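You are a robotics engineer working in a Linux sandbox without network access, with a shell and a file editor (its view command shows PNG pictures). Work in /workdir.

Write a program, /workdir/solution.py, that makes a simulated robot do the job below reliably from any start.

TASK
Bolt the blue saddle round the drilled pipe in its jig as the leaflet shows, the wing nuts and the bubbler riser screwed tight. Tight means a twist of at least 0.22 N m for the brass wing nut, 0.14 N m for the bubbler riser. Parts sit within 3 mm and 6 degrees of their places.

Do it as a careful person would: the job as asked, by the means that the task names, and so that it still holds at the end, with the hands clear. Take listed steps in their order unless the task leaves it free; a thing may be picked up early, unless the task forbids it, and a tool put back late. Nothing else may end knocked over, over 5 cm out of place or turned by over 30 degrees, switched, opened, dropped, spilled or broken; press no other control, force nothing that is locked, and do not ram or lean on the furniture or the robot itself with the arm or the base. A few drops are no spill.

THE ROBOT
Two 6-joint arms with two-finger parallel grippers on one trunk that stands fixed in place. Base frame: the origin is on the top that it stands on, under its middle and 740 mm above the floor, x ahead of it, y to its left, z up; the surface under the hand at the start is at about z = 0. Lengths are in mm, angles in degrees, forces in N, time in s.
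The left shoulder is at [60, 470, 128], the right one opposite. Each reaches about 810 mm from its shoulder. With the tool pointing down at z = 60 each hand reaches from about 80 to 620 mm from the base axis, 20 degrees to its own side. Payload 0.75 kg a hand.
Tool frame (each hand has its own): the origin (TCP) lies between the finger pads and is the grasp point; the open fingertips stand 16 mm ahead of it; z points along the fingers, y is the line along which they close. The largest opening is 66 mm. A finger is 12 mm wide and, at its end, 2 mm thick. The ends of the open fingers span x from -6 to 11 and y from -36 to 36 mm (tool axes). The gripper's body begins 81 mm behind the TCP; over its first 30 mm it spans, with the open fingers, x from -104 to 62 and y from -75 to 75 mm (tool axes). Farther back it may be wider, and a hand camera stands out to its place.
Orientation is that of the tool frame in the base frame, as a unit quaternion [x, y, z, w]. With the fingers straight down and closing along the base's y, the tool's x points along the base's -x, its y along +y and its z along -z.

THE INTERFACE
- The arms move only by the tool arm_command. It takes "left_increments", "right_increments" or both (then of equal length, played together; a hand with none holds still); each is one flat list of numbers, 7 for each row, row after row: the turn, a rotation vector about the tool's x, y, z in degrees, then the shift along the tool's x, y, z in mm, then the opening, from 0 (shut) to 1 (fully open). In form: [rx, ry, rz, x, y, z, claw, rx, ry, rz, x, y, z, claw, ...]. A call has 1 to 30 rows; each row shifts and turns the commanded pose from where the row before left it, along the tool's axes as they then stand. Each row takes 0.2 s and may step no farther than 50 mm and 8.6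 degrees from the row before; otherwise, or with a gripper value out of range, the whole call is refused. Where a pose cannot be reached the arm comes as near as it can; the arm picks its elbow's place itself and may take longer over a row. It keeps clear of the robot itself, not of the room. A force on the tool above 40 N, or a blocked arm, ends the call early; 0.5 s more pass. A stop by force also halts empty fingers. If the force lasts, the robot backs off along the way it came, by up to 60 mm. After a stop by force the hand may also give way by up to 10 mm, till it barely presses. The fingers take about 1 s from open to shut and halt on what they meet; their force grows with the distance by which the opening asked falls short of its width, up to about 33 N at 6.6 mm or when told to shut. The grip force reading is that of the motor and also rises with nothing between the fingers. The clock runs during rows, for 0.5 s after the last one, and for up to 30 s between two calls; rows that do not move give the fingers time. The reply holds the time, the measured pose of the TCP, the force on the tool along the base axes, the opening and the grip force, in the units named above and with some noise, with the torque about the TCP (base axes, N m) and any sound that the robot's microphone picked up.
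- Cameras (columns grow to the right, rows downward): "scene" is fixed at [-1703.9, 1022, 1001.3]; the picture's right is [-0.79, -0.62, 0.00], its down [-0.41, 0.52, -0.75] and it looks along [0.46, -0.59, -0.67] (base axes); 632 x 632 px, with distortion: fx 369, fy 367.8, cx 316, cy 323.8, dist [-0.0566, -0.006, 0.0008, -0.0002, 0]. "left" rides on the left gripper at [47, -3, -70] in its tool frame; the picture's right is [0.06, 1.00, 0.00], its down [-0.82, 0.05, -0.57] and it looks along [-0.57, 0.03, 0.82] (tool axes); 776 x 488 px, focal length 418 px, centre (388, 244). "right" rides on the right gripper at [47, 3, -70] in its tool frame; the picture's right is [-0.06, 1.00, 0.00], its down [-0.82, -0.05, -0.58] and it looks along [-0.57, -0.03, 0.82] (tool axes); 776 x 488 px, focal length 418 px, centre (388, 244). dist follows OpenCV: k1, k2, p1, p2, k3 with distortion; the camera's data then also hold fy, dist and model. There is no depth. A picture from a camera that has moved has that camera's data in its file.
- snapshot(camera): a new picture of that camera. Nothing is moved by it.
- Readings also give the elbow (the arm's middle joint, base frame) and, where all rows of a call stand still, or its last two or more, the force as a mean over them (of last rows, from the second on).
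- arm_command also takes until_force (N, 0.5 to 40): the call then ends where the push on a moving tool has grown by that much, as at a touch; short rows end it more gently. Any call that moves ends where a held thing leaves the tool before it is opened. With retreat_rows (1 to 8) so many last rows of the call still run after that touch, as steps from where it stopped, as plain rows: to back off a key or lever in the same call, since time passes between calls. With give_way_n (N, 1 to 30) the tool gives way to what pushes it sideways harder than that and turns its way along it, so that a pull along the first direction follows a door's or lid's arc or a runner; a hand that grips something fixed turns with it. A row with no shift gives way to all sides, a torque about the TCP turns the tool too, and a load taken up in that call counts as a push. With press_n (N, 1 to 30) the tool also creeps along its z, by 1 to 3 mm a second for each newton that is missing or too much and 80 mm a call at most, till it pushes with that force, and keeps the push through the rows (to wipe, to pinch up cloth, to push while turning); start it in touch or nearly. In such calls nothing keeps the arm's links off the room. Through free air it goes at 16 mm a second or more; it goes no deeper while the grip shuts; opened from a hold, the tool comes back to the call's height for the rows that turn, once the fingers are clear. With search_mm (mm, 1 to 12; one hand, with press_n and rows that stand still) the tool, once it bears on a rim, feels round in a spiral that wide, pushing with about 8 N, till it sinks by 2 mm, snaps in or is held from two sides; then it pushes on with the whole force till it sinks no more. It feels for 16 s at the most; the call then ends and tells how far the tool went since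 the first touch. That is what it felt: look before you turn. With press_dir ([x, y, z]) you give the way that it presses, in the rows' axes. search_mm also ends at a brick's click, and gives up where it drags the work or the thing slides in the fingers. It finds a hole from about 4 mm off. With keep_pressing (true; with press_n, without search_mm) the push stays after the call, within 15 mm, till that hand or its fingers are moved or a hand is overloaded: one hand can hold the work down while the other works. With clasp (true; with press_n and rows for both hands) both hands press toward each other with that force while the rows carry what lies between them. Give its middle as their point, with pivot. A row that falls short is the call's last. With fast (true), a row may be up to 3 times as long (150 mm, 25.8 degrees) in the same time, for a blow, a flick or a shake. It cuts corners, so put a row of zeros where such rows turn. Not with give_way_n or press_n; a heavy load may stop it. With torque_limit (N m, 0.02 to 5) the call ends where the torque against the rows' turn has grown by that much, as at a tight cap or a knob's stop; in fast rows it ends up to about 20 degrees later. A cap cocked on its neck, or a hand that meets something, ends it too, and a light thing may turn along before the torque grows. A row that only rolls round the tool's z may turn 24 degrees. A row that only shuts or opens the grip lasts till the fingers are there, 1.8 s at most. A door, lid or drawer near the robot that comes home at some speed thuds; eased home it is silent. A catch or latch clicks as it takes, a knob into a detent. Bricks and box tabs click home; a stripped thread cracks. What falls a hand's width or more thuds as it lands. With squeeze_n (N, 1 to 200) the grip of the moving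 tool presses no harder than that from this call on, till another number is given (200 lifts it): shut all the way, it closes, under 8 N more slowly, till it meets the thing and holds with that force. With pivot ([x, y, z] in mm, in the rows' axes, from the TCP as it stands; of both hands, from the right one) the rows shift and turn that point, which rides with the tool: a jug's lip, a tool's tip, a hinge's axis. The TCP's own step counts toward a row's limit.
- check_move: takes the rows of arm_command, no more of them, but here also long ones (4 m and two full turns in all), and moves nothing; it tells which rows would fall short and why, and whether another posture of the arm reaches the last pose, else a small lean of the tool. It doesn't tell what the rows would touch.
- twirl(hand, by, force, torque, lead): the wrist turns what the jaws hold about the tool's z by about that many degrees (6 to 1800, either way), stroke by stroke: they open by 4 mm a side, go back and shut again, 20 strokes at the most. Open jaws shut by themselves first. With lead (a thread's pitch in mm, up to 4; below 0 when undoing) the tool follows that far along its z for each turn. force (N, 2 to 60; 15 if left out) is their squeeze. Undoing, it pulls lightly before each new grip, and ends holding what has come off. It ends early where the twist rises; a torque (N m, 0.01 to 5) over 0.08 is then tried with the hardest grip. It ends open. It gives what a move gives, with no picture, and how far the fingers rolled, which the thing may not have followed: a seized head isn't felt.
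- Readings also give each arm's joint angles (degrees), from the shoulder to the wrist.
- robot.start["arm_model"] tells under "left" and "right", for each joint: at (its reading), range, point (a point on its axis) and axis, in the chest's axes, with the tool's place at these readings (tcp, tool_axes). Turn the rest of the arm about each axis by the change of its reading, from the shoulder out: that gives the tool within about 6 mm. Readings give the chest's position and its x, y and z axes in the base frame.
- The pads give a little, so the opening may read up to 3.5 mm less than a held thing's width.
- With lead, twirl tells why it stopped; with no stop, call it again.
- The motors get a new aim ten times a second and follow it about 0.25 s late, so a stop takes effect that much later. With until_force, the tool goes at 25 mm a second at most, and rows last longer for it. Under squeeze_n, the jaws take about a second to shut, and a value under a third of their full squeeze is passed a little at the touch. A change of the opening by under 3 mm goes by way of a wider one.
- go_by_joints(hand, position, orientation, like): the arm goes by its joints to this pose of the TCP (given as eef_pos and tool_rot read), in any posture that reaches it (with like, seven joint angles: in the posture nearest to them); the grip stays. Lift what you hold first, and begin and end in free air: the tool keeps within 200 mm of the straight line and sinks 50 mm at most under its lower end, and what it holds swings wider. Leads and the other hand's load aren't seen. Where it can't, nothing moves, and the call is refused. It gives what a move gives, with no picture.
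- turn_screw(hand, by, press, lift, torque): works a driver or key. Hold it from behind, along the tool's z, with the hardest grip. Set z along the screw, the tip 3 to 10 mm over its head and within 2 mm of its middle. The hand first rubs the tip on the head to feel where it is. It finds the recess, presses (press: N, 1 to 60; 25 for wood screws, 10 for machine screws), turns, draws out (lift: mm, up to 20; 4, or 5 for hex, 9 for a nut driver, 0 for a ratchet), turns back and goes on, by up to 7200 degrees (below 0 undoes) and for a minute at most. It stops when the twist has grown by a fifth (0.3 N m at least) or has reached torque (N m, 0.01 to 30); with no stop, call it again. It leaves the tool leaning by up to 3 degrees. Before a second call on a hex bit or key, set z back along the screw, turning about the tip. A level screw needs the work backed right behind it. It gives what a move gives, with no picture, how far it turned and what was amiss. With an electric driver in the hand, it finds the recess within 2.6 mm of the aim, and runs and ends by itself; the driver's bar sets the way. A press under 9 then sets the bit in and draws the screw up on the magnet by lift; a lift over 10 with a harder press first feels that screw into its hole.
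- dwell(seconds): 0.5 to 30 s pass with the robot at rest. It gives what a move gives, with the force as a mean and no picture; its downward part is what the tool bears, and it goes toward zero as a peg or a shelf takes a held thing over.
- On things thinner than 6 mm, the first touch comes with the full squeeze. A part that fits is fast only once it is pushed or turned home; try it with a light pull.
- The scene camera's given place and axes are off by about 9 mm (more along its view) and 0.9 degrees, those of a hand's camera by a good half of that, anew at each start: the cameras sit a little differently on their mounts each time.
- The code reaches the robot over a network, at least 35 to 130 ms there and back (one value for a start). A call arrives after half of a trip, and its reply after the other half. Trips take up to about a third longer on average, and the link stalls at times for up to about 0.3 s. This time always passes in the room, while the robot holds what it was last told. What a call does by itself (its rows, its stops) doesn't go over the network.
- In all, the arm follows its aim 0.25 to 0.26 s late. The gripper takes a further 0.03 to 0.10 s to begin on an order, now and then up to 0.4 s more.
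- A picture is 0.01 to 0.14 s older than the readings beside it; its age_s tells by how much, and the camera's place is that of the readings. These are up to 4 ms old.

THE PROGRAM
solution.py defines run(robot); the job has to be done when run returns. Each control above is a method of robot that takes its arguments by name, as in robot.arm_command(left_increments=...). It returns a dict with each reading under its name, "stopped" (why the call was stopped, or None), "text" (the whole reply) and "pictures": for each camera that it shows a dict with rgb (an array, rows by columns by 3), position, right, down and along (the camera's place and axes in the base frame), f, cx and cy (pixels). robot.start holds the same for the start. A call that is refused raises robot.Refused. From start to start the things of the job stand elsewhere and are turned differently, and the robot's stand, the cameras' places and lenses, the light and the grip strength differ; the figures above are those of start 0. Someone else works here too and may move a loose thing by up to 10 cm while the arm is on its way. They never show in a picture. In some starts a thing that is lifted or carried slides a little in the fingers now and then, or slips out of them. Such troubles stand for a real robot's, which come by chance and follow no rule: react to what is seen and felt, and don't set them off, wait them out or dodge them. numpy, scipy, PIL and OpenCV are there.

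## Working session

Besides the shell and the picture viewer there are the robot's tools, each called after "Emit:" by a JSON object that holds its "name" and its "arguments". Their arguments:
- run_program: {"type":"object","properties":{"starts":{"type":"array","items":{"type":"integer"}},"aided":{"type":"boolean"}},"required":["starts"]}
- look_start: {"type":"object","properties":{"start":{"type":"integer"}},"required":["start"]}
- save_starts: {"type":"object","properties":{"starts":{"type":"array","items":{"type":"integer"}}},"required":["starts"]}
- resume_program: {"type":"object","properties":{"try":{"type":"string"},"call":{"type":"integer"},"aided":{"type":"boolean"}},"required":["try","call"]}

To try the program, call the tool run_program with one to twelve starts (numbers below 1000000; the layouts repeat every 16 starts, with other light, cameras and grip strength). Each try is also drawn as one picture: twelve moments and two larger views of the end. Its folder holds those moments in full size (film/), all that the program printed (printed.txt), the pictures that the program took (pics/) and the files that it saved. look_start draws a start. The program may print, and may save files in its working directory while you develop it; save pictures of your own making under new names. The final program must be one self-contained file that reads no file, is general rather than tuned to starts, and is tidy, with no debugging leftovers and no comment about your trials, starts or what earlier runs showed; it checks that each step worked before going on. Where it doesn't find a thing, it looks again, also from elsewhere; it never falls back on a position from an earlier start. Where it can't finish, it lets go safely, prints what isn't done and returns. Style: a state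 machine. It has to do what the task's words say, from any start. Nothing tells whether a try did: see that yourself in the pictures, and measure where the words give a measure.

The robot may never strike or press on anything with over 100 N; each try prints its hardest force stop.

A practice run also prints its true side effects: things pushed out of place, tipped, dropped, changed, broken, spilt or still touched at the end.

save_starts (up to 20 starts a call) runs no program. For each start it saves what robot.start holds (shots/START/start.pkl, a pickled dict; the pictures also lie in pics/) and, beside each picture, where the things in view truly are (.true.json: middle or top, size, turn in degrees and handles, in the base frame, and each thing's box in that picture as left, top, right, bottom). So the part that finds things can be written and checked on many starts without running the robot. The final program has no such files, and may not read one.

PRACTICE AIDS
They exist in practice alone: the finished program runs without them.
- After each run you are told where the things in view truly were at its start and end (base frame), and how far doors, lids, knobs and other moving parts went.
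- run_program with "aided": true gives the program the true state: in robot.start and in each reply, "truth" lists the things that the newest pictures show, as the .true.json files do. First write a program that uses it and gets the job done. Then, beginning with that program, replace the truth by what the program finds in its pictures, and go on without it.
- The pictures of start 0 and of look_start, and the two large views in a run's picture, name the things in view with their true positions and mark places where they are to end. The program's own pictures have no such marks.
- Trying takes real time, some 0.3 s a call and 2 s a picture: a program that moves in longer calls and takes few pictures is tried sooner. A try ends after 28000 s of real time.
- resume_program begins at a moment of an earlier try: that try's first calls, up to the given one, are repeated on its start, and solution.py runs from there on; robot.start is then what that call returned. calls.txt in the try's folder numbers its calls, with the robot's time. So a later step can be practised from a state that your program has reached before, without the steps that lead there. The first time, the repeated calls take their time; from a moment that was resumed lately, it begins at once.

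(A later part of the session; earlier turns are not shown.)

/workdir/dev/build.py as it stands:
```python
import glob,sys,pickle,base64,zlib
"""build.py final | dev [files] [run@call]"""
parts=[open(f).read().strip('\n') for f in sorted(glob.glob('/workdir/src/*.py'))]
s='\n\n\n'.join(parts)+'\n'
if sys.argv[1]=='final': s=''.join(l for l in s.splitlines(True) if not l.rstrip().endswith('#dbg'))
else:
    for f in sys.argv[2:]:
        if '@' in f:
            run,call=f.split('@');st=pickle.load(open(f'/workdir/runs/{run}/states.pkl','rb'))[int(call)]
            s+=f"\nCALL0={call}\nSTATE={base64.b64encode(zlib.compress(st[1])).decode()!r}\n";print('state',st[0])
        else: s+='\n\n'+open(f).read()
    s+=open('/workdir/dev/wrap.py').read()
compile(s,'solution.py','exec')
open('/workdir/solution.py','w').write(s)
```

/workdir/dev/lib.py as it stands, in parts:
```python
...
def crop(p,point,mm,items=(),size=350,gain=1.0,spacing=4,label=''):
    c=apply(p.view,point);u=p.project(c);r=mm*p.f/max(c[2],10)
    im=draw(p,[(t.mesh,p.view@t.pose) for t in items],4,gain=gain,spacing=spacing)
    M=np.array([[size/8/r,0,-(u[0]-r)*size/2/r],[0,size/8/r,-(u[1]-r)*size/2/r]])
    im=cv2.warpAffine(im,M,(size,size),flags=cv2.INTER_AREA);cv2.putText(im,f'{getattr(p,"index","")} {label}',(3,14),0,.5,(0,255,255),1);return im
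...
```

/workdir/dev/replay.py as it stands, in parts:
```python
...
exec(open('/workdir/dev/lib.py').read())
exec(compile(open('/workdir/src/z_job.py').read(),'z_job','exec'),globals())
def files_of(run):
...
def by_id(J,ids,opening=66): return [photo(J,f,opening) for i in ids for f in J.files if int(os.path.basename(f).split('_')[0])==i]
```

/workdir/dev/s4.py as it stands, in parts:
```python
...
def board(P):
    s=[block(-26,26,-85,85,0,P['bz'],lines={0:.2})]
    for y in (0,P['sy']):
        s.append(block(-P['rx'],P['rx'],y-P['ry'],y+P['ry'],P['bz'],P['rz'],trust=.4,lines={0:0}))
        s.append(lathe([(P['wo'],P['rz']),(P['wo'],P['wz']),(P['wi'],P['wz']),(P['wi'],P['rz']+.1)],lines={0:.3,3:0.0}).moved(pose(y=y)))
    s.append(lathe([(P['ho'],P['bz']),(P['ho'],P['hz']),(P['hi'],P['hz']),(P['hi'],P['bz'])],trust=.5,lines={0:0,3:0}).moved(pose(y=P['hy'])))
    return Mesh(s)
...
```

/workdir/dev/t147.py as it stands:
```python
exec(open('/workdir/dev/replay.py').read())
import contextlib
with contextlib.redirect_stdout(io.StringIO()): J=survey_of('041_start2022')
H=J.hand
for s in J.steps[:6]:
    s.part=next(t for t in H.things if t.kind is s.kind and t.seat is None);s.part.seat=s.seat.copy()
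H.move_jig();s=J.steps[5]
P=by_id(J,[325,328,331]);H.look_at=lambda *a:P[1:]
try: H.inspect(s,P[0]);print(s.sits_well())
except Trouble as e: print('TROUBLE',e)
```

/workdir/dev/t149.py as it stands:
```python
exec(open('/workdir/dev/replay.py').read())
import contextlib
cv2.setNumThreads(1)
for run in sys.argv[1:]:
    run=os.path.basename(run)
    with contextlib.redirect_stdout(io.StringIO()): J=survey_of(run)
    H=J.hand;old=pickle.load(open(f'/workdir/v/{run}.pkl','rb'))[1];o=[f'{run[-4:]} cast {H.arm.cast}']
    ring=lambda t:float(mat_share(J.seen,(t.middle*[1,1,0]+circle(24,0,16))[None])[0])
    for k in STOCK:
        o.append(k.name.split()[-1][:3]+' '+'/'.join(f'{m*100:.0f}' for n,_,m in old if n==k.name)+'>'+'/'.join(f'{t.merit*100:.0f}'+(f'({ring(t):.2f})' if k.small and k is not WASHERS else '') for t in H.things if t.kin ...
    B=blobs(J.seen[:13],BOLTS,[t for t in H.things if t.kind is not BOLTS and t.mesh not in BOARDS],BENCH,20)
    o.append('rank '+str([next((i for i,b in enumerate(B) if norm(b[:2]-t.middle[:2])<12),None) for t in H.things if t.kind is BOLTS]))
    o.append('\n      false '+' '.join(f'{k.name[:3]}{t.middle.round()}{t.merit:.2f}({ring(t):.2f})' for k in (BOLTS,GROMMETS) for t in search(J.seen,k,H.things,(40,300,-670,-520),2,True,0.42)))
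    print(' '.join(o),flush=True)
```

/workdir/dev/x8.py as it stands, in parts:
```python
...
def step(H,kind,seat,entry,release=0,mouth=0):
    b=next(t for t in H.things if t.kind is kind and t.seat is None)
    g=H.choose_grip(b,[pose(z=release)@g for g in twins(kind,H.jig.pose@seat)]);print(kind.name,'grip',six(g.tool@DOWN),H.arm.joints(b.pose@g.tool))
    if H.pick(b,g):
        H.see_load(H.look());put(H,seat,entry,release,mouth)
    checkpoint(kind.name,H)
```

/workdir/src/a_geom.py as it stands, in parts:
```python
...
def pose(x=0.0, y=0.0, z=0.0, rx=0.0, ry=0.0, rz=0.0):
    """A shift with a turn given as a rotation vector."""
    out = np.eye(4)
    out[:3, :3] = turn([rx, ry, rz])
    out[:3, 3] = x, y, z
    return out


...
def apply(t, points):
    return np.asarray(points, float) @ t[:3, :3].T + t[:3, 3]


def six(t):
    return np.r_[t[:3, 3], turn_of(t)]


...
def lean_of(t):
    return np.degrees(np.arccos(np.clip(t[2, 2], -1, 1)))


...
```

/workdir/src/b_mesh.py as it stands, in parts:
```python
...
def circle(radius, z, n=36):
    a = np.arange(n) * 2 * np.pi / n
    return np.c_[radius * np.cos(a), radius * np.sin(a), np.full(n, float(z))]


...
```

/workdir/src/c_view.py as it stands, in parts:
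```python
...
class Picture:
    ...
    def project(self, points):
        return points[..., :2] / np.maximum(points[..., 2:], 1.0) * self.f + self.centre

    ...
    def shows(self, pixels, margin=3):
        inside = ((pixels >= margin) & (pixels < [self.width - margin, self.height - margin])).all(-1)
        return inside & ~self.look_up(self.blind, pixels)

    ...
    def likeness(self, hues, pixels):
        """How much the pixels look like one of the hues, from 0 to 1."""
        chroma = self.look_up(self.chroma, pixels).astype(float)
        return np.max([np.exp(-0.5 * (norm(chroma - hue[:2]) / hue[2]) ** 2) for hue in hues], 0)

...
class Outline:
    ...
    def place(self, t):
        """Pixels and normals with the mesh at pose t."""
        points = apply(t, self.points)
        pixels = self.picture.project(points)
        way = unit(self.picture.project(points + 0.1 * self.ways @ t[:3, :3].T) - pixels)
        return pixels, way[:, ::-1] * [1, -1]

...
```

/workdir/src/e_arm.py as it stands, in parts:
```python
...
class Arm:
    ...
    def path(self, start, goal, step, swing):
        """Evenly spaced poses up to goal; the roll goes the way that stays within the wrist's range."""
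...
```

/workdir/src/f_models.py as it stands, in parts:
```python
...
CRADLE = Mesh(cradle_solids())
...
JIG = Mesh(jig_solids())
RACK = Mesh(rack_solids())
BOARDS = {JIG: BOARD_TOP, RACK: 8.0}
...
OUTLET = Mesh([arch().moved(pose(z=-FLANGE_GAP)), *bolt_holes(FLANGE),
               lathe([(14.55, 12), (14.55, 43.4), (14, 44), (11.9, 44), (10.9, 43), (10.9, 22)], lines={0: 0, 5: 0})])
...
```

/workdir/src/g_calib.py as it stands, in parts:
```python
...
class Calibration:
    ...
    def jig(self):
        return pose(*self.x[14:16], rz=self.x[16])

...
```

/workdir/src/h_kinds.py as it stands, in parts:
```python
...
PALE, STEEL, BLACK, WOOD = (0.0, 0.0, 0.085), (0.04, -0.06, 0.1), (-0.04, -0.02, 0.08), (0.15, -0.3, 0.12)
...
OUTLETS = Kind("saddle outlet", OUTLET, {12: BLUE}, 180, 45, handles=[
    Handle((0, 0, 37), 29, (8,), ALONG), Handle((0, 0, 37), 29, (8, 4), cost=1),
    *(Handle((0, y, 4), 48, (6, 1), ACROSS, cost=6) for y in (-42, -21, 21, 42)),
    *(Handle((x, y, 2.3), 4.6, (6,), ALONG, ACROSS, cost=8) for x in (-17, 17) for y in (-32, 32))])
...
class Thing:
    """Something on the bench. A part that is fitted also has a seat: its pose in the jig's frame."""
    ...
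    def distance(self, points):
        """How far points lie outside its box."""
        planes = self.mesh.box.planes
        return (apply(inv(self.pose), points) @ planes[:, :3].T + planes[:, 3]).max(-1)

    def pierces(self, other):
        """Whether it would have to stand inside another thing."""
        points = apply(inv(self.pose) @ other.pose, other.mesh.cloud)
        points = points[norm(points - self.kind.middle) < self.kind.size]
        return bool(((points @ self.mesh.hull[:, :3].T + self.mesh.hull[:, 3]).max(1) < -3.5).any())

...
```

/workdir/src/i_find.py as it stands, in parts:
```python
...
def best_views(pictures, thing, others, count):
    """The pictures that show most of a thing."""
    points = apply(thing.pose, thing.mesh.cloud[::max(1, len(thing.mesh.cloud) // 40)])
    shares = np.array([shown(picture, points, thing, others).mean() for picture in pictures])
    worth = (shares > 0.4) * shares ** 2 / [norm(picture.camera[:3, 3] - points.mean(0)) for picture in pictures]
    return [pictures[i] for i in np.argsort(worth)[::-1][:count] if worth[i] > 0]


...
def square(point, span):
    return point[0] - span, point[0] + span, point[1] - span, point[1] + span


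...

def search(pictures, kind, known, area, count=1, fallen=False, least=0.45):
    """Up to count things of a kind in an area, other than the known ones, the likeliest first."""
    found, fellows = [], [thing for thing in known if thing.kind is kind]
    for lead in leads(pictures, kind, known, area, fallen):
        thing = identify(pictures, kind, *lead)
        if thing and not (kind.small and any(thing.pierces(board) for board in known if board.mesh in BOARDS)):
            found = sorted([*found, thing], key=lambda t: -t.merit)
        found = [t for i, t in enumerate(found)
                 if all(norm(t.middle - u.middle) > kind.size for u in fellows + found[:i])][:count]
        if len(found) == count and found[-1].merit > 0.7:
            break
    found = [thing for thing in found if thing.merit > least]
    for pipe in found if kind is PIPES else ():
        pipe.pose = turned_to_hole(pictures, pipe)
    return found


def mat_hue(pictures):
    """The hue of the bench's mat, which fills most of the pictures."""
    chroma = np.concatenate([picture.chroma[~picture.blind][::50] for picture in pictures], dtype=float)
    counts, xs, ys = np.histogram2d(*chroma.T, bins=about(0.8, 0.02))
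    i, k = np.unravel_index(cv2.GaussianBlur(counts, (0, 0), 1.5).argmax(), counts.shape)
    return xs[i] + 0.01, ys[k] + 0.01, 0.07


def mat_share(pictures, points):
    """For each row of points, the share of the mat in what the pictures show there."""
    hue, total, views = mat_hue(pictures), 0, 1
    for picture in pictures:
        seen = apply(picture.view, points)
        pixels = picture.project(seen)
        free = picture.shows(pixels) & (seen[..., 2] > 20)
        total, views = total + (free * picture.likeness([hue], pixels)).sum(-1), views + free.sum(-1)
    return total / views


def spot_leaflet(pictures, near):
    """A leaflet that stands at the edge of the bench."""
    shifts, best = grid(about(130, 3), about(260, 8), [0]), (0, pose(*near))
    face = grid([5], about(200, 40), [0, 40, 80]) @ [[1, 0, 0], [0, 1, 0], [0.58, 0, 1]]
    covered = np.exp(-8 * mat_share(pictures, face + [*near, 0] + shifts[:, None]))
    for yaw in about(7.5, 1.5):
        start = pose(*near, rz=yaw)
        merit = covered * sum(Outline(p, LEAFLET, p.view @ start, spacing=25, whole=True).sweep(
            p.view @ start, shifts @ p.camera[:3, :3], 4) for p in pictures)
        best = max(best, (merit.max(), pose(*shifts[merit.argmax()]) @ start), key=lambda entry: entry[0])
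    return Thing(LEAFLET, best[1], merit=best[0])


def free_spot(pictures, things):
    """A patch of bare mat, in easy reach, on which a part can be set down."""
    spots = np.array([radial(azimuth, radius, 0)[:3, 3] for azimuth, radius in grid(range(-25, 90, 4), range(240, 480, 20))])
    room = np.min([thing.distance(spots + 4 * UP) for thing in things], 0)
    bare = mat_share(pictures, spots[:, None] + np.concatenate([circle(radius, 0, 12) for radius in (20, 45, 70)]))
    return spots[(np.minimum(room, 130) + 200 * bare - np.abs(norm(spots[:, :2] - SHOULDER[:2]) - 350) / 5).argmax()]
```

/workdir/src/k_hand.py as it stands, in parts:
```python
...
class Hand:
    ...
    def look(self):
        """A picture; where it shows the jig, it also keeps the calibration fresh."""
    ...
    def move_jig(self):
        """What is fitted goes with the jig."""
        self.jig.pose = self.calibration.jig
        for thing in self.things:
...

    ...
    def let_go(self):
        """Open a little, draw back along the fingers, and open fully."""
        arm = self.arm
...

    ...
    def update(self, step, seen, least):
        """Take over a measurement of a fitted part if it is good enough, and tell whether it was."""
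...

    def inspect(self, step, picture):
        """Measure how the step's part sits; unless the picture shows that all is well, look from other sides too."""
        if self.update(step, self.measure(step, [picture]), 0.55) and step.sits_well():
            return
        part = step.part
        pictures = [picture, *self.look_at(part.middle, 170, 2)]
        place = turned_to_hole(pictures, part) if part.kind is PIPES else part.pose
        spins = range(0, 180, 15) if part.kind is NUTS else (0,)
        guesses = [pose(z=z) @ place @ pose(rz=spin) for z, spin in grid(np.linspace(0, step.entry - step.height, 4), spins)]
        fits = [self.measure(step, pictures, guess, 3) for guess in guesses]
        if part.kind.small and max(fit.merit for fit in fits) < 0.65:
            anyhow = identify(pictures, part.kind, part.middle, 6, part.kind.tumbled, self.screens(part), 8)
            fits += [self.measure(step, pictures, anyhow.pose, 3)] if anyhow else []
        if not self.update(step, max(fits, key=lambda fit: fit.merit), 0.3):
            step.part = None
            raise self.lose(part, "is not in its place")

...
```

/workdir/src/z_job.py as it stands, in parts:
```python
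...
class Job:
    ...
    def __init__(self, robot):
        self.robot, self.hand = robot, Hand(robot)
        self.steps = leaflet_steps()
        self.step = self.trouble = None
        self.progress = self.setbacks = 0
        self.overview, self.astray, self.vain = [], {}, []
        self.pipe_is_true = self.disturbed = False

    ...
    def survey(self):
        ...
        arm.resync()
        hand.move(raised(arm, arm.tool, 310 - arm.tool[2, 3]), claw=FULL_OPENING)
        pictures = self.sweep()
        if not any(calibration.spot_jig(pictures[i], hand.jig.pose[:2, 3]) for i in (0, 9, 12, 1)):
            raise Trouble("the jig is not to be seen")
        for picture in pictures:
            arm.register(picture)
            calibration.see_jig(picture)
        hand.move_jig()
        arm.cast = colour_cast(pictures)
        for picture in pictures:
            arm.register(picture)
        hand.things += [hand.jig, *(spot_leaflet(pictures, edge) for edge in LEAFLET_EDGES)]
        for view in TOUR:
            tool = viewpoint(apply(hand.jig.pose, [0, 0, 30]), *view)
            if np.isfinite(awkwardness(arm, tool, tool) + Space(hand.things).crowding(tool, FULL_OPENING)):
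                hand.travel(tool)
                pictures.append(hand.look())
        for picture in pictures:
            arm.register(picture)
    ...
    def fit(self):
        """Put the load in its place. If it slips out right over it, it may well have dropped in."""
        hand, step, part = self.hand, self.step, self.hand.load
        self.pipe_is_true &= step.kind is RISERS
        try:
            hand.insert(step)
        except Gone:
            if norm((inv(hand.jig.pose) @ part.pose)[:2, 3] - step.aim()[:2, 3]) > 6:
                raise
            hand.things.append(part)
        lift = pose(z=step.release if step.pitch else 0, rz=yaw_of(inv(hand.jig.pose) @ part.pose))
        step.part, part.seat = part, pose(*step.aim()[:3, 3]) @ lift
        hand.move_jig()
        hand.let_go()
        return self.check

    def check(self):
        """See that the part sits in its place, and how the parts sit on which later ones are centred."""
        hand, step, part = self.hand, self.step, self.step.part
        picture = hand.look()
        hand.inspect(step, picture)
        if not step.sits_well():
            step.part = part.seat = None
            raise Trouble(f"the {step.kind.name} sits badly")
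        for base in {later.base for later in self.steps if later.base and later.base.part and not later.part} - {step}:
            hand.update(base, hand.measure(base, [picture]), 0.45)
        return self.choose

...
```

```bash
cd /workdir; python3 - <<'E'
def sub(f,a,b):
    p='/workdir/src/'+f;s=open(p).read();assert s.count(a)==1,(f,a,s.count(a));open(p,'w').write(s.replace(a,b))
sub('i_find.py','''def mat_share(pictures, points):
    """For each row of points, the share of the mat in what the pictures show there."""
    hue, total, views = mat_hue(pictures), 0, 1
    for picture in pictures:
        seen = apply(picture.view, points)
        pixels = picture.project(seen)
        free = picture.shows(pixels) & (seen[..., 2] > 20)
        total, views = total + (free * picture.likeness([hue], pixels)).sum(-1), views + free.sum(-1)
    return total / views


''','')
sub('i_find.py','''def search(pictures, kind''','''def share_at(pictures, points, hue):
    """For each row of points, the share of a hue in what the pictures show there."""
    total, views = 0, 1
    for picture in pictures:
        seen = apply(picture.view, points)
        pixels = picture.project(seen)
        free = picture.shows(pixels) & (seen[..., 2] > 20)
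        total, views = total + (free * picture.likeness([hue], pixels)).sum(-1), views + free.sum(-1)
    return total / views


def is_mistaken(pictures, part, known):
    """Whether what looks like a small part can't be one: it is inside a board, or on the board of some other job."""
    if any(part.pierces(board) for board in known if board.mesh in BOARDS):
        return True
    apart = all(thing.distance(part.middle) > 40 for thing in known if thing.mesh in (JIG, RACK, CRADLE))
    return apart and share_at(pictures, part.middle * [1, 1, 0] + circle(24, 0, 16), WOOD) > 0.3


def search(pictures, kind''')
sub('i_find.py','any(thing.pierces(board) for board in known if board.mesh in BOARDS)):\n            found','is_mistaken(pictures, thing, known)):\n            found')
sub('i_find.py','mat_share(pictures, face + [*near, 0] + shifts[:, None])','share_at(pictures, face + [*near, 0] + shifts[:, None], mat_hue(pictures))')
sub('i_find.py','''    bare = mat_share(pictures, spots[:, None] + np.concatenate([circle(radius, 0, 12) for radius in (20, 45, 70)]))
''','''    rings = np.concatenate([circle(radius, 0, 12) for radius in (20, 45, 70)])
    bare = share_at(pictures, spots[:, None] + rings, mat_hue(pictures))
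''')
sub('k_hand.py','''    def inspect(self, step, picture):
        """Measure how the step's part sits; unless the picture shows that all is well, look from other sides too."""
''','''    def inspect(self, step, picture, least=0.3):
        """Measure how the step's part sits; unless the picture shows that all is well, look from other sides too.
        An outline that fits only below the seat is that of the part beneath."""
''')
sub('k_hand.py','''        if not self.update(step, max(fits, key=lambda fit: fit.merit), 0.3):
''','''        seen = max(fits, key=lambda fit: fit.merit)
        sunk = not part.kind.small and seen.pose[2, 3] < step.seat[2, 3] - 3.5
        if sunk or not self.update(step, seen, least):
''')
sub('z_job.py','''        """Put the load in its place. If it slips out right over it, it may well have dropped in."""
''','''        """Put the load in its place. If it slips out right over it, it may have dropped in; that must be clearly seen."""
''')
sub('z_job.py','''        hand.move_jig()
        hand.let_go()
        return self.check
''','''        self.dropped = not hand.load
        hand.move_jig()
        hand.let_go()
        return self.check
''')
sub('z_job.py','''        picture = hand.look()
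        hand.inspect(step, picture)
''','''        least, self.dropped = 0.5 if self.dropped else 0.3, False
        picture = hand.look()
        hand.inspect(step, picture, least)
''')
sub('z_job.py','self.pipe_is_true = self.disturbed = False','self.pipe_is_true = self.disturbed = self.dropped = False')
E
grep -n 'mat_share\|^BOARDS' src/*.py; sed -i 's/float(mat_share(J.seen,(t.middle\*\[1,1,0\]+circle(24,0,16))\[None\])\[0\])/float(share_at(J.seen,t.middle*[1,1,0]+circle(24,0,16),WOOD))/' dev/t149.py
cat >> dev/t147.py <<'E'
ids=[int(os.path.basename(f).split('_')[0]) for f in J.files];ids=[i for i in ids if 324<i<700]
o=Thing(OUTLET,pose(414+H.jig.pose[0,3]-300,-280+H.jig.pose[1,3]+190,10),OUTLETS)
P=best_views(by_id(J,ids),o,[],3);print([p.index for p in P])
F=search(P,OUTLETS,H.things,square(H.jig.pose[:3,3],135),5,True,0.2)
for t in F: print(six(t.pose),t.middle,lean_of(t.pose),t.merit)
cv2.imwrite('/workdir/v/a.png',np.hstack([crop(p,o.middle,90,F[:1],500) for p in P]))
E
python3 dev/t147.py; export OMP_NUM_THREADS=1 OPENBLAS_NUM_THREADS=1; (ls -d runs/039_* runs/040_* runs/041_* | grep -v 041_start2014 | xargs -P2 -n3 python3 dev/t149.py | tr -d '\n' | sed 's/\(20[0-9][0-9]\) cast/\n\1/g; s/ \[[^]]*\] pip[^g]*gro/ gro/g; s/   */ /g')
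```

```text
src/f_models.py:67:BOARDS = {JIG: BOARD_TOP, RACK: 8.0}
  seated saddle outlet 0.38 0.38 [-1.02 -1.31 -3.9   0.28  1.25 -0.25] [-0.99 -1.33 45.4   1.18  0.8  89.75] 
TROUBLE the saddle outlet is not in its place
[620, 652, 328]
[ 414.7  -294.75    4.46    1.23    0.17   44.48] [ 414.93 -295.15   26.46] 1.209598166608825 0.28973822816043404

2000 gro 83>83(0.03) nut 84/78>84(0.02)/77(0.02) bol 86/81>86(0.09)/81(0.02) was 87/84>87/84 rank [0, 1] false 
2003 gro 73>73(0.44) nut 78/78>78(0.05)/78(0.07) bol 61/56>61(0.24)/56(0.03) was 71/63>71/63 rank [0, 1] false 
2001 gro 79>77(0.04) nut 87/82>86(0.05)/82(0.14) bol 78/68>78(0.03)/69(0.03) was 85/82>85/82 rank [0, 1] false 
2004 gro 80>80(0.05) nut 78/75>78(0.09)/75(0.03) bol 82/78>82(0.02)/78(0.02) was 72/64>72/65 rank [0, 1] false 
2002 gro 79>79(0.30) nut 85/84>84(0.04)/84(0.05) bol 77/65>77(0.03)/65(0.04) was 74/74>74/73 rank [0, 1] false 
2005 gro 59> nut 82/79>83(0.38)/83(0.13) bol 79/61>81(0.03)/61(0.04) was 80/78>81/80 rank [0, 1] false 
2006 gro 78>78(0.06) nut 82/79>82(0.06)/79(0.06) bol 81/76>81(0.04)/76(0.02) was 77/74>77/74 rank [0, 1] false 
2009 gro 83>83(0.05) nut 80/77>80(0.03)/77(0.03) bol 82/78>82(0.01)/78(0.12) was 85/85>85/85 rank [1, 0] false bol[ 96. -577. 6.]0.47(0.18) bol[ 171. -647. 5.]0.44(0.26)
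2007 gro 83>82(0.05) nut 81/79>81(0.06)/70(0.07) bol 87/70>87(0.08)/70(0.10) was 84/69>84/69 rank [0, 1] false 
2010 gro 84>83(0.25) nut 83/80>83(0.05)/80(0.04) bol 84/64>84(0.05)/64(0.04) was 90/85>90/85 rank [0, 3] false 
2008 gro 76>76(0.06) nut 86/83>86(0.04)/83(0.07) bol 76/65>77(0.03)/63(0.03) was 85/83>85/83 rank [0, 1] false 
2011 gro 84>84(0.06) nut 87/83>87(0.12)/83(0.05) bol 81/79>81(0.09)/79(0.34) was 80/75>80/75 rank [0, 5] false gro[ 87. -595. 19.]0.43(0.29)
2012 gro 79>79(0.16) nut 81/77>82(0.06)/78(0.04) bol 82/75>82(0.32)/76(0.02) was 78/70>78/70 rank [2, 1] false 
2015 gro 76>75(0.07) nut 84/79>84(0.07)/79(0.06) bol 81/65>81(0.02)/65(0.03) was 84/83>84/83 rank [0, 1] false 
2013 gro 88>89(0.07) nut 82/75>82(0.04)/75(0.18) bol 75/72>75(0.13)/72(0.04) was 88/85>88/85 rank [1, 0] false 
2016 gro 86>86(0.07) nut 87/85>87(0.05)/85(0.04) bol 75/65>75(0.11)/65(0.04) was 77/76>77/76 rank [0, 1] false 
2014 gro 81>81(0.07) nut 85/77>85(0.05)/77(0.16) bol 71>71(0.41) was 82/77>82/77 rank [1] false 
2017 gro 75>75(0.05) nut 78/72>78(0.05)/72(0.12) bol 65/60>65(0.03)/61(0.03) was 78/76>78/76 rank [1, 0] false 
2018 gro 79>79(0.31) nut 84/77>84(0.06)/77(0.04) bol 84/69>84(0.03)/69(0.04) was 78/76>78/76 rank [0, 1] false 
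2021 gro 72>72(0.42) nut 85/71>85(0.12)/72(0.40) bol 83/70>83(0.04)/70(0.04) was 76/72>76/71 rank [0, 1] false 
2019 gro 77>77(0.41) nut 86/76>85(0.05)/77(0.03) bol 61/64>83(0.22)/71(0.03) was 80/79>84/83 rank [0, 1] false 
2022 gro 76>76(0.05) nut 77/74>77(0.06)/74(0.06) bol 78/69>78(0.03)/69(0.03) was 80/77>79/78 rank [0, 1] false 
2020 gro 81>81(0.07) nut 81/80>81(0.06)/80(0.11) bol 75/69>75(0.04)/69(0.04) was 76/75>74/74 rank [0, 1] false 
```

View /workdir/v/a.png

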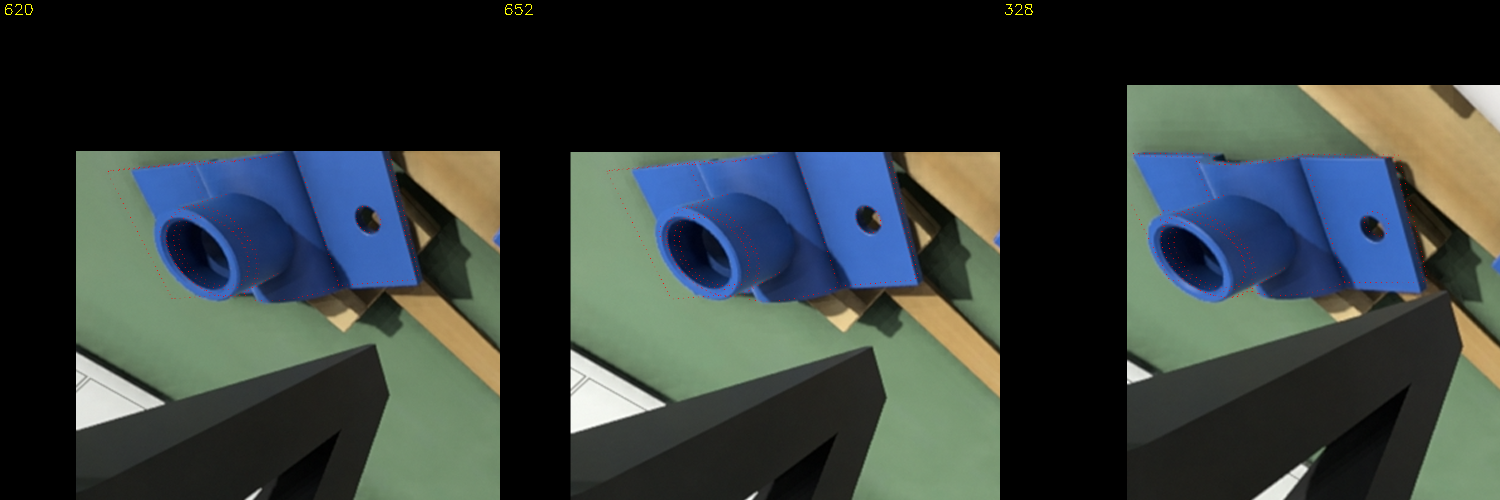

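```bash
cd /workdir; grep -n "def identify" -A70 src/i_find.py; cat dev/t147.py
```

```text
56:def identify(pictures, kind, point, span, attitudes, others=(), rise=0.0):
57-    """The likeliest pose of a thing within span of a point, or None. Its height is known but for rise."""
58-    views = best_views(pictures, Thing(kind.mesh, pose(*point) @ attitudes[0], kind), others, 3)
59-    if not views:
60-        return None
61-    scale = min(norm(apply(p.view, point + 10 * UP)) for p in views) / views[0].f
62-    spread = 4 if max(kind.size / 12, span / 8) > 2 * scale else 2
63-    shifts = grid(*[about(span, 0.8 * spread * scale)] * 2, about(rise, 2 * spread * scale))
64-
65-    def slid(start):
66-        outlines = [Outline(p, kind.mesh, p.view @ start, spacing=max(3, kind.size / scale / 9)) for p in views]
67-        merit = sum(o.weights.sum() * o.sweep(o.picture.view @ start, shifts @ o.picture.camera[:3, :3], spread)
68-                    for o in outlines) / (sum(o.weights.sum() for o in outlines) + 5)
69-        return merit.max(), pose(*shifts[merit.argmax()]) @ start
70-
71-    def best(starts, count):
72-        """Fit from the likeliest few that differ."""
73-        places = []
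74-        for _, place in sorted(map(slid, starts), key=lambda entry: -entry[0]):
75-            if len(places) < count and not any(kind.alike(place, other) for other in places):
76-                places.append(place)
77-        leans = [10 if rise else 0.5 if lean_of(place) < 1 else 5 for place in places]
78-        return [refine(views, Thing(kind.mesh, place, kind), (5, 5, 1.5 + rise / 4, lean, lean, 10), others)
79-                for place, lean in zip(places, leans)]
80-
81-    def merit(thing):
82-        """Standing is likelier than lying, and nothing stands on its head on top of the work."""
83-        lean = lean_of(thing.pose)
84-        return thing.merit * (1.05 if lean < 3 else 0.8 if rise and lean > 150 else 1)
85-
86-    fallen = kind.topples and len(attitudes) > len(kind.upright)
87-    thing = max(best([pose(*point) @ attitude for attitude in attitudes], 5 if fallen or rise else 2), key=merit)
88-    if fallen and not rise and 0.35 < thing.merit < 0.75:
89-        spot = pose(*point[:2], apply(thing.pose, kind.mesh.points)[:, 2].min())
90-        tips = [pose(rx=rx, ry=ry) for angle in (12, 26) for rx, ry, _ in circle(angle, 0, 8)]
91-        thing = max(thing, *best([spot @ kind.grounded(tip @ thing.pose) for tip in tips], 2), key=merit)
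92-    return thing
93-
94-
95-def turned_to_hole(pictures, pipe):
96-    """The pipe's pose, rolled so that its hole is where the pictures show it, or else at the side that they don't show."""
97-    axes = pose(*pipe.pose[:3, 3], rz=np.degrees(np.arctan2(pipe.pose[1, 0], pipe.pose[0, 0])))
98-    rolls, disc = about(180, 2), np.r_[circle(2, PIPE_RADIUS, 4), circle(4.2, PIPE_RADIUS - 0.5, 8)]
99-    places = [axes @ pose(x, rx=roll) for x, roll in grid(about(6, 2), rolls)]
100-    spots = np.array([apply(place, disc) for place in places])
101-    total, views = np.zeros(len(places)), np.zeros(len(places))
102-    for picture in pictures:
103-        pixels = [picture.project(apply(picture.view, spots + x * axes[:3, 0])) for x in (0, -15, 15)]
104-        hole, left, right = (picture.look_up(picture.smooth[..., 1], p).mean(1) + 10 for p in pixels)
105-        facing = (unit(picture.camera[:3, 3] - spots[:, 0]) * [place[:3, 2] for place in places]).sum(1)
106-        weight = np.all([picture.shows(p).all(1) for p in pixels], 0) * np.maximum(facing - 0.25, 0)
107-        total, views = total + weight * (1 - hole / np.minimum(left, right)), views + weight
108-    darkness = total / (views + 0.1)
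109-    best = darkness.argmax() if darkness.max() > 0.25 else (views - 1e-3 * np.array([lean_of(p) for p in places])).argmin()
110-    print('  hole', darkness.max().round(2), six(inv(axes) @ places[best]))  #dbg
111-    return places[best]
112-
113-
114-def roll_by_print(picture, axes):
115-    """How far the pipe is rolled about the x of some level axes, told by the red print along it; None if none shows."""
116-    angles, ends = about(110, 1), np.r_[-80:-46:0.5, 46:80:0.5]
117-    normals = np.c_[0 * angles, -np.sin(np.radians(angles)), np.cos(np.radians(angles))] @ axes[:3, :3].T
118-    spots = axes[:3, 3] + PIPE_RADIUS * normals[:, None] + ends[:, None] * axes[:3, 0]
119-    pixels = picture.project(apply(picture.view, spots))
120-    bare = picture.shows(pixels) & ((unit(picture.camera[:3, 3] - spots) * normals[:, None]).sum(-1) > 0.2)
121-    chroma = picture.look_up(picture.chroma, pixels).astype(float)
122-    bare &= chroma[..., 0] > chroma[..., 1] - 0.1
123-    if bare.sum() < 500:
124-        return None
125-    ink = bare * np.clip(chroma.sum(-1) - np.median(chroma[bare].sum(-1)) - 0.04, 0, 0.3)
126-    ink = ink.sum(1) / (bare.sum(1) + 10)
exec(open('/workdir/dev/replay.py').read())
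import contextlib
with contextlib.redirect_stdout(io.StringIO()): J=survey_of('041_start2022')
H=J.hand
for s in J.steps[:6]:
    s.part=next(t for t in H.things if t.kind is s.kind and t.seat is None);s.part.seat=s.seat.copy()
H.move_jig();s=J.steps[5]
P=by_id(J,[325,328,331]);H.look_at=lambda *a:P[1:]
try: H.inspect(s,P[0]);print(s.sits_well())
except Trouble as e: print('TROUBLE',e)
ids=[int(os.path.basename(f).split('_')[0]) for f in J.files];ids=[i for i in ids if 324<i<700]
o=Thing(OUTLET,pose(414+H.jig.pose[0,3]-300,-280+H.jig.pose[1,3]+190,10),OUTLETS)
P=best_views(by_id(J,ids),o,[],3);print([p.index for p in P])
F=search(P,OUTLETS,H.things,square(H.jig.pose[:3,3],135),5,True,0.2)
for t in F: print(six(t.pose),t.middle,lean_of(t.pose),t.merit)
cv2.imwrite('/workdir/v/a.png',np.hstack([crop(p,o.middle,90,F[:1],500) for p in P]))
```

```bash
cd /workdir; cp src/i_find.py /tmp/i_find_before.py; sed -i 's/if fallen and not rise and 0.35 < thing.merit < 0.75:/if fallen and not rise and (0.35 if kind.small else 0.22) < thing.merit < 0.75:/' src/i_find.py; grep -n "small" src/h_kinds.py | head; cat dev/replay.py | head -30; python3 dev/build.py; time timeout 200 python3 dev/t147.py | tail -8
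```

```text
52:        self.small = self.size < 30
"""offline survey of an unaided run from its pictures alone"""
exec(open('/workdir/dev/lib.py').read())
exec(compile(open('/workdir/src/z_job.py').read(),'z_job','exec'),globals())
def files_of(run):
    d=run if run.startswith('/') else '/workdir/runs/'+run
    return [f for f in sorted(glob.glob(d+'/pics/*_right.png'),key=lambda f:int(os.path.basename(f).split('_')[0])) if '/000_' not in f]
def photo(J,f,opening=66):
    p=Picture(dict(json.load(open(f[:-3]+'json')),rgb=cv2.imread(f)[...,::-1]),opening);J.hand.arm.register(p);p.index=int(os.path.basename(f).split('_')[0]);return p
class Stub:
    Refused=KeyError
    start=dict(right_eef_pos=[307,-462,303],right_tool_rot=[0,1,0,0],right_opening=66)
def survey_of(run,stock=True):
    J=Job(Stub());H=J.hand;A=H.arm;fs=files_of(run);J.files=fs;J.seen=[]
    def look():
        J.seen.append(photo(J,fs[len(J.seen)]));return J.seen[-1]
    A.look=look;A.resync=H.move=H.travel=lambda *a,**k:None
    if not stock: J.take_in=lambda *a,**k:None
    J.survey();return J
def by_id(J,ids,opening=66): return [photo(J,f,opening) for i in ids for f in J.files if int(os.path.basename(f).split('_')[0])==i]
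  seated saddle outlet 0.38 0.38 [-1.02 -1.31 -3.9   0.28  1.25 -0.25] [-0.99 -1.33 45.4   1.18  0.8  89.75] 
TROUBLE the saddle outlet is not in its place
[620, 652, 328]
[ 409.1  -290.67   11.38   11.85    5.02   45.97] [ 412.53 -293.98   32.86] 12.527304714517255 0.7330674411196211Traceback (most recent call last):
  File "/workdir/dev/build.py", line 5, in <module>
    if sys.argv[1]=='final': s=''.join(l for l in s.splitlines(True) if not l.rstrip().endswith('#dbg'))
       ~~~~~~~~^^^
IndexError: list index out of range

real	0m22.658s
user	0m24.788s
sys	0m0.248s
```

```bash
cd /workdir; python3 dev/build.py final; grep -c dbg solution.py; awk '{ if (length($0)>m) m=length($0) } END {print m, NR}' solution.py; python3 -m py_compile solution.py && python3 -c "import solution; print('ok')"; python3 -m pyflakes solution.py 2>/dev/null | head; cp -r src keep/src_042; cp solution.py keep/solution_042.py; diff keep/solution_041.py solution.py
```

```text
0
128 2315
ok
241a242,254
> FINGER_GREY = (0.02, -0.05)
> 
> 
> def chroma_of(rgb):
>     """Red and blue against green, on a log scale."""
>     tone = np.log(rgb + 20)
>     return tone[..., ::2] - tone[..., 1:2]
> 
> 
> def colour_cast(pictures):
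>     """How camera and light tint the pictures, told by the robot's own fingers."""
>     fingers = [p.smooth[cv2.erode(p.blind.astype(np.uint8), np.ones((25, 25))) > 0][::20] for p in pictures]
>     return np.median(chroma_of(np.concatenate(fingers)), 0) - FINGER_GREY
292,294c305
<         """Red and blue against green, on a log scale."""
<         tone = np.log(self.smooth + 20)
<         return (tone[..., ::2] - tone[..., 1:2]).astype(np.float16)
---
>         return (chroma_of(self.smooth) - self.cast).astype(np.float16)
522c533
<         self.learned = np.zeros((2, 6))
---
>         self.learned, self.cast = np.zeros((2, 6)), np.zeros(2)
557c568
<         """Give the picture its true pose and mark what the fingers cover."""
---
>         """Give the picture its true pose and its colour cast, and mark what the fingers cover."""
561c572
<         picture.view = inv(picture.camera)
---
>         picture.view, picture.cast = inv(picture.camera), self.cast
1000c1011
<         """Its poses when it lies in some other way."""
---
>         """Its poses when it lies in some other way. It is never balanced on its tip."""
1003c1014,1015
<             if angle_between((twins @ up)[:, None], np.array(rests)).min() > 14:
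---
>             steady = (self.faces @ -up).max() * self.size > 1
>             if steady and angle_between((twins @ up)[:, None], np.array(rests)).min() > 14:
1243c1255
<     if fallen and not rise and 0.35 < thing.merit < 0.75:
---
>     if fallen and not rise and (0.35 if kind.small else 0.22) < thing.merit < 0.75:
1345a1358,1376
> def share_at(pictures, points, hue):
>     """For each row of points, the share of a hue in what the pictures show there."""
>     total, views = 0, 1
>     for picture in pictures:
>         seen = apply(picture.view, points)
>         pixels = picture.project(seen)
>         free = picture.shows(pixels) & (seen[..., 2] > 20)
>         total, views = total + (free * picture.likeness([hue], pixels)).sum(-1), views + free.sum(-1)
>     return total / views
> 
> 
> def is_mistaken(pictures, part, known):
>     """Whether what looks like a small part can't be one: it is inside a board, or on the board of some other job."""
>     if any(part.pierces(board) for board in known if board.mesh in BOARDS):
>         return True
>     apart = all(thing.distance(part.middle) > 40 for thing in known if thing.mesh in (JIG, RACK, CRADLE))
>     return apart and share_at(pictures, part.middle * [1, 1, 0] + circle(24, 0, 16), WOOD) > 0.3
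> 
> 
1351c1382
<         if thing and not (kind.small and any(thing.pierces(board) for board in known if board.mesh in BOARDS)):
---
>         if thing and not (kind.small and is_mistaken(pictures, thing, known)):
1371,1381d1401
< def mat_share(pictures, points):
<     """For each row of points, the share of the mat in what the pictures show there."""
<     hue, total, views = mat_hue(pictures), 0, 1
<     for picture in pictures:
<         seen = apply(picture.view, points)
<         pixels = picture.project(seen)
<         free = picture.shows(pixels) & (seen[..., 2] > 20)
<         total, views = total + (free * picture.likeness([hue], pixels)).sum(-1), views + free.sum(-1)
<     return total / views
< 
< 
1386c1406
<     covered = np.exp(-8 * mat_share(pictures, face + [*near, 0] + shifts[:, None]))
---
>     covered = np.exp(-8 * share_at(pictures, face + [*near, 0] + shifts[:, None], mat_hue(pictures)))
1399c1419,1420
<     bare = mat_share(pictures, spots[:, None] + np.concatenate([circle(radius, 0, 12) for radius in (20, 45, 70)]))
---
>     rings = np.concatenate([circle(radius, 0, 12) for radius in (20, 45, 70)])
>     bare = share_at(pictures, spots[:, None] + rings, mat_hue(pictures))
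1737,1738c1758,1760
<     def inspect(self, step, picture):
<         """Measure how the step's part sits; unless the picture shows that all is well, look from other sides too."""
---
>     def inspect(self, step, picture, least=0.3):
>         """Measure how the step's part sits; unless the picture shows that all is well, look from other sides too.
>         An outline that fits only below the seat is that of the part beneath."""
1750c1772,1774
<         if not self.update(step, max(fits, key=lambda fit: fit.merit), 0.3):
---
>         seen = max(fits, key=lambda fit: fit.merit)
>         sunk = not part.kind.small and seen.pose[2, 3] < step.seat[2, 3] - 3.5
>         if sunk or not self.update(step, seen, least):
2023c2047
<         self.pipe_is_true = self.disturbed = False
---
>         self.pipe_is_true = self.disturbed = self.dropped = False
2105a2130
>         arm.cast = colour_cast(pictures)
2187c2212
<         """Put the load in its place. If it slips out right over it, it may well have dropped in."""
---
>         """Put the load in its place. If it slips out right over it, it may have dropped in; that must be clearly seen."""
2197a2223
>         self.dropped = not hand.load
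2204a2231
>         least, self.dropped = 0.5 if self.dropped else 0.3, False
2206c2233
<         hand.inspect(step, picture)
---
>         hand.inspect(step, picture, least)
```

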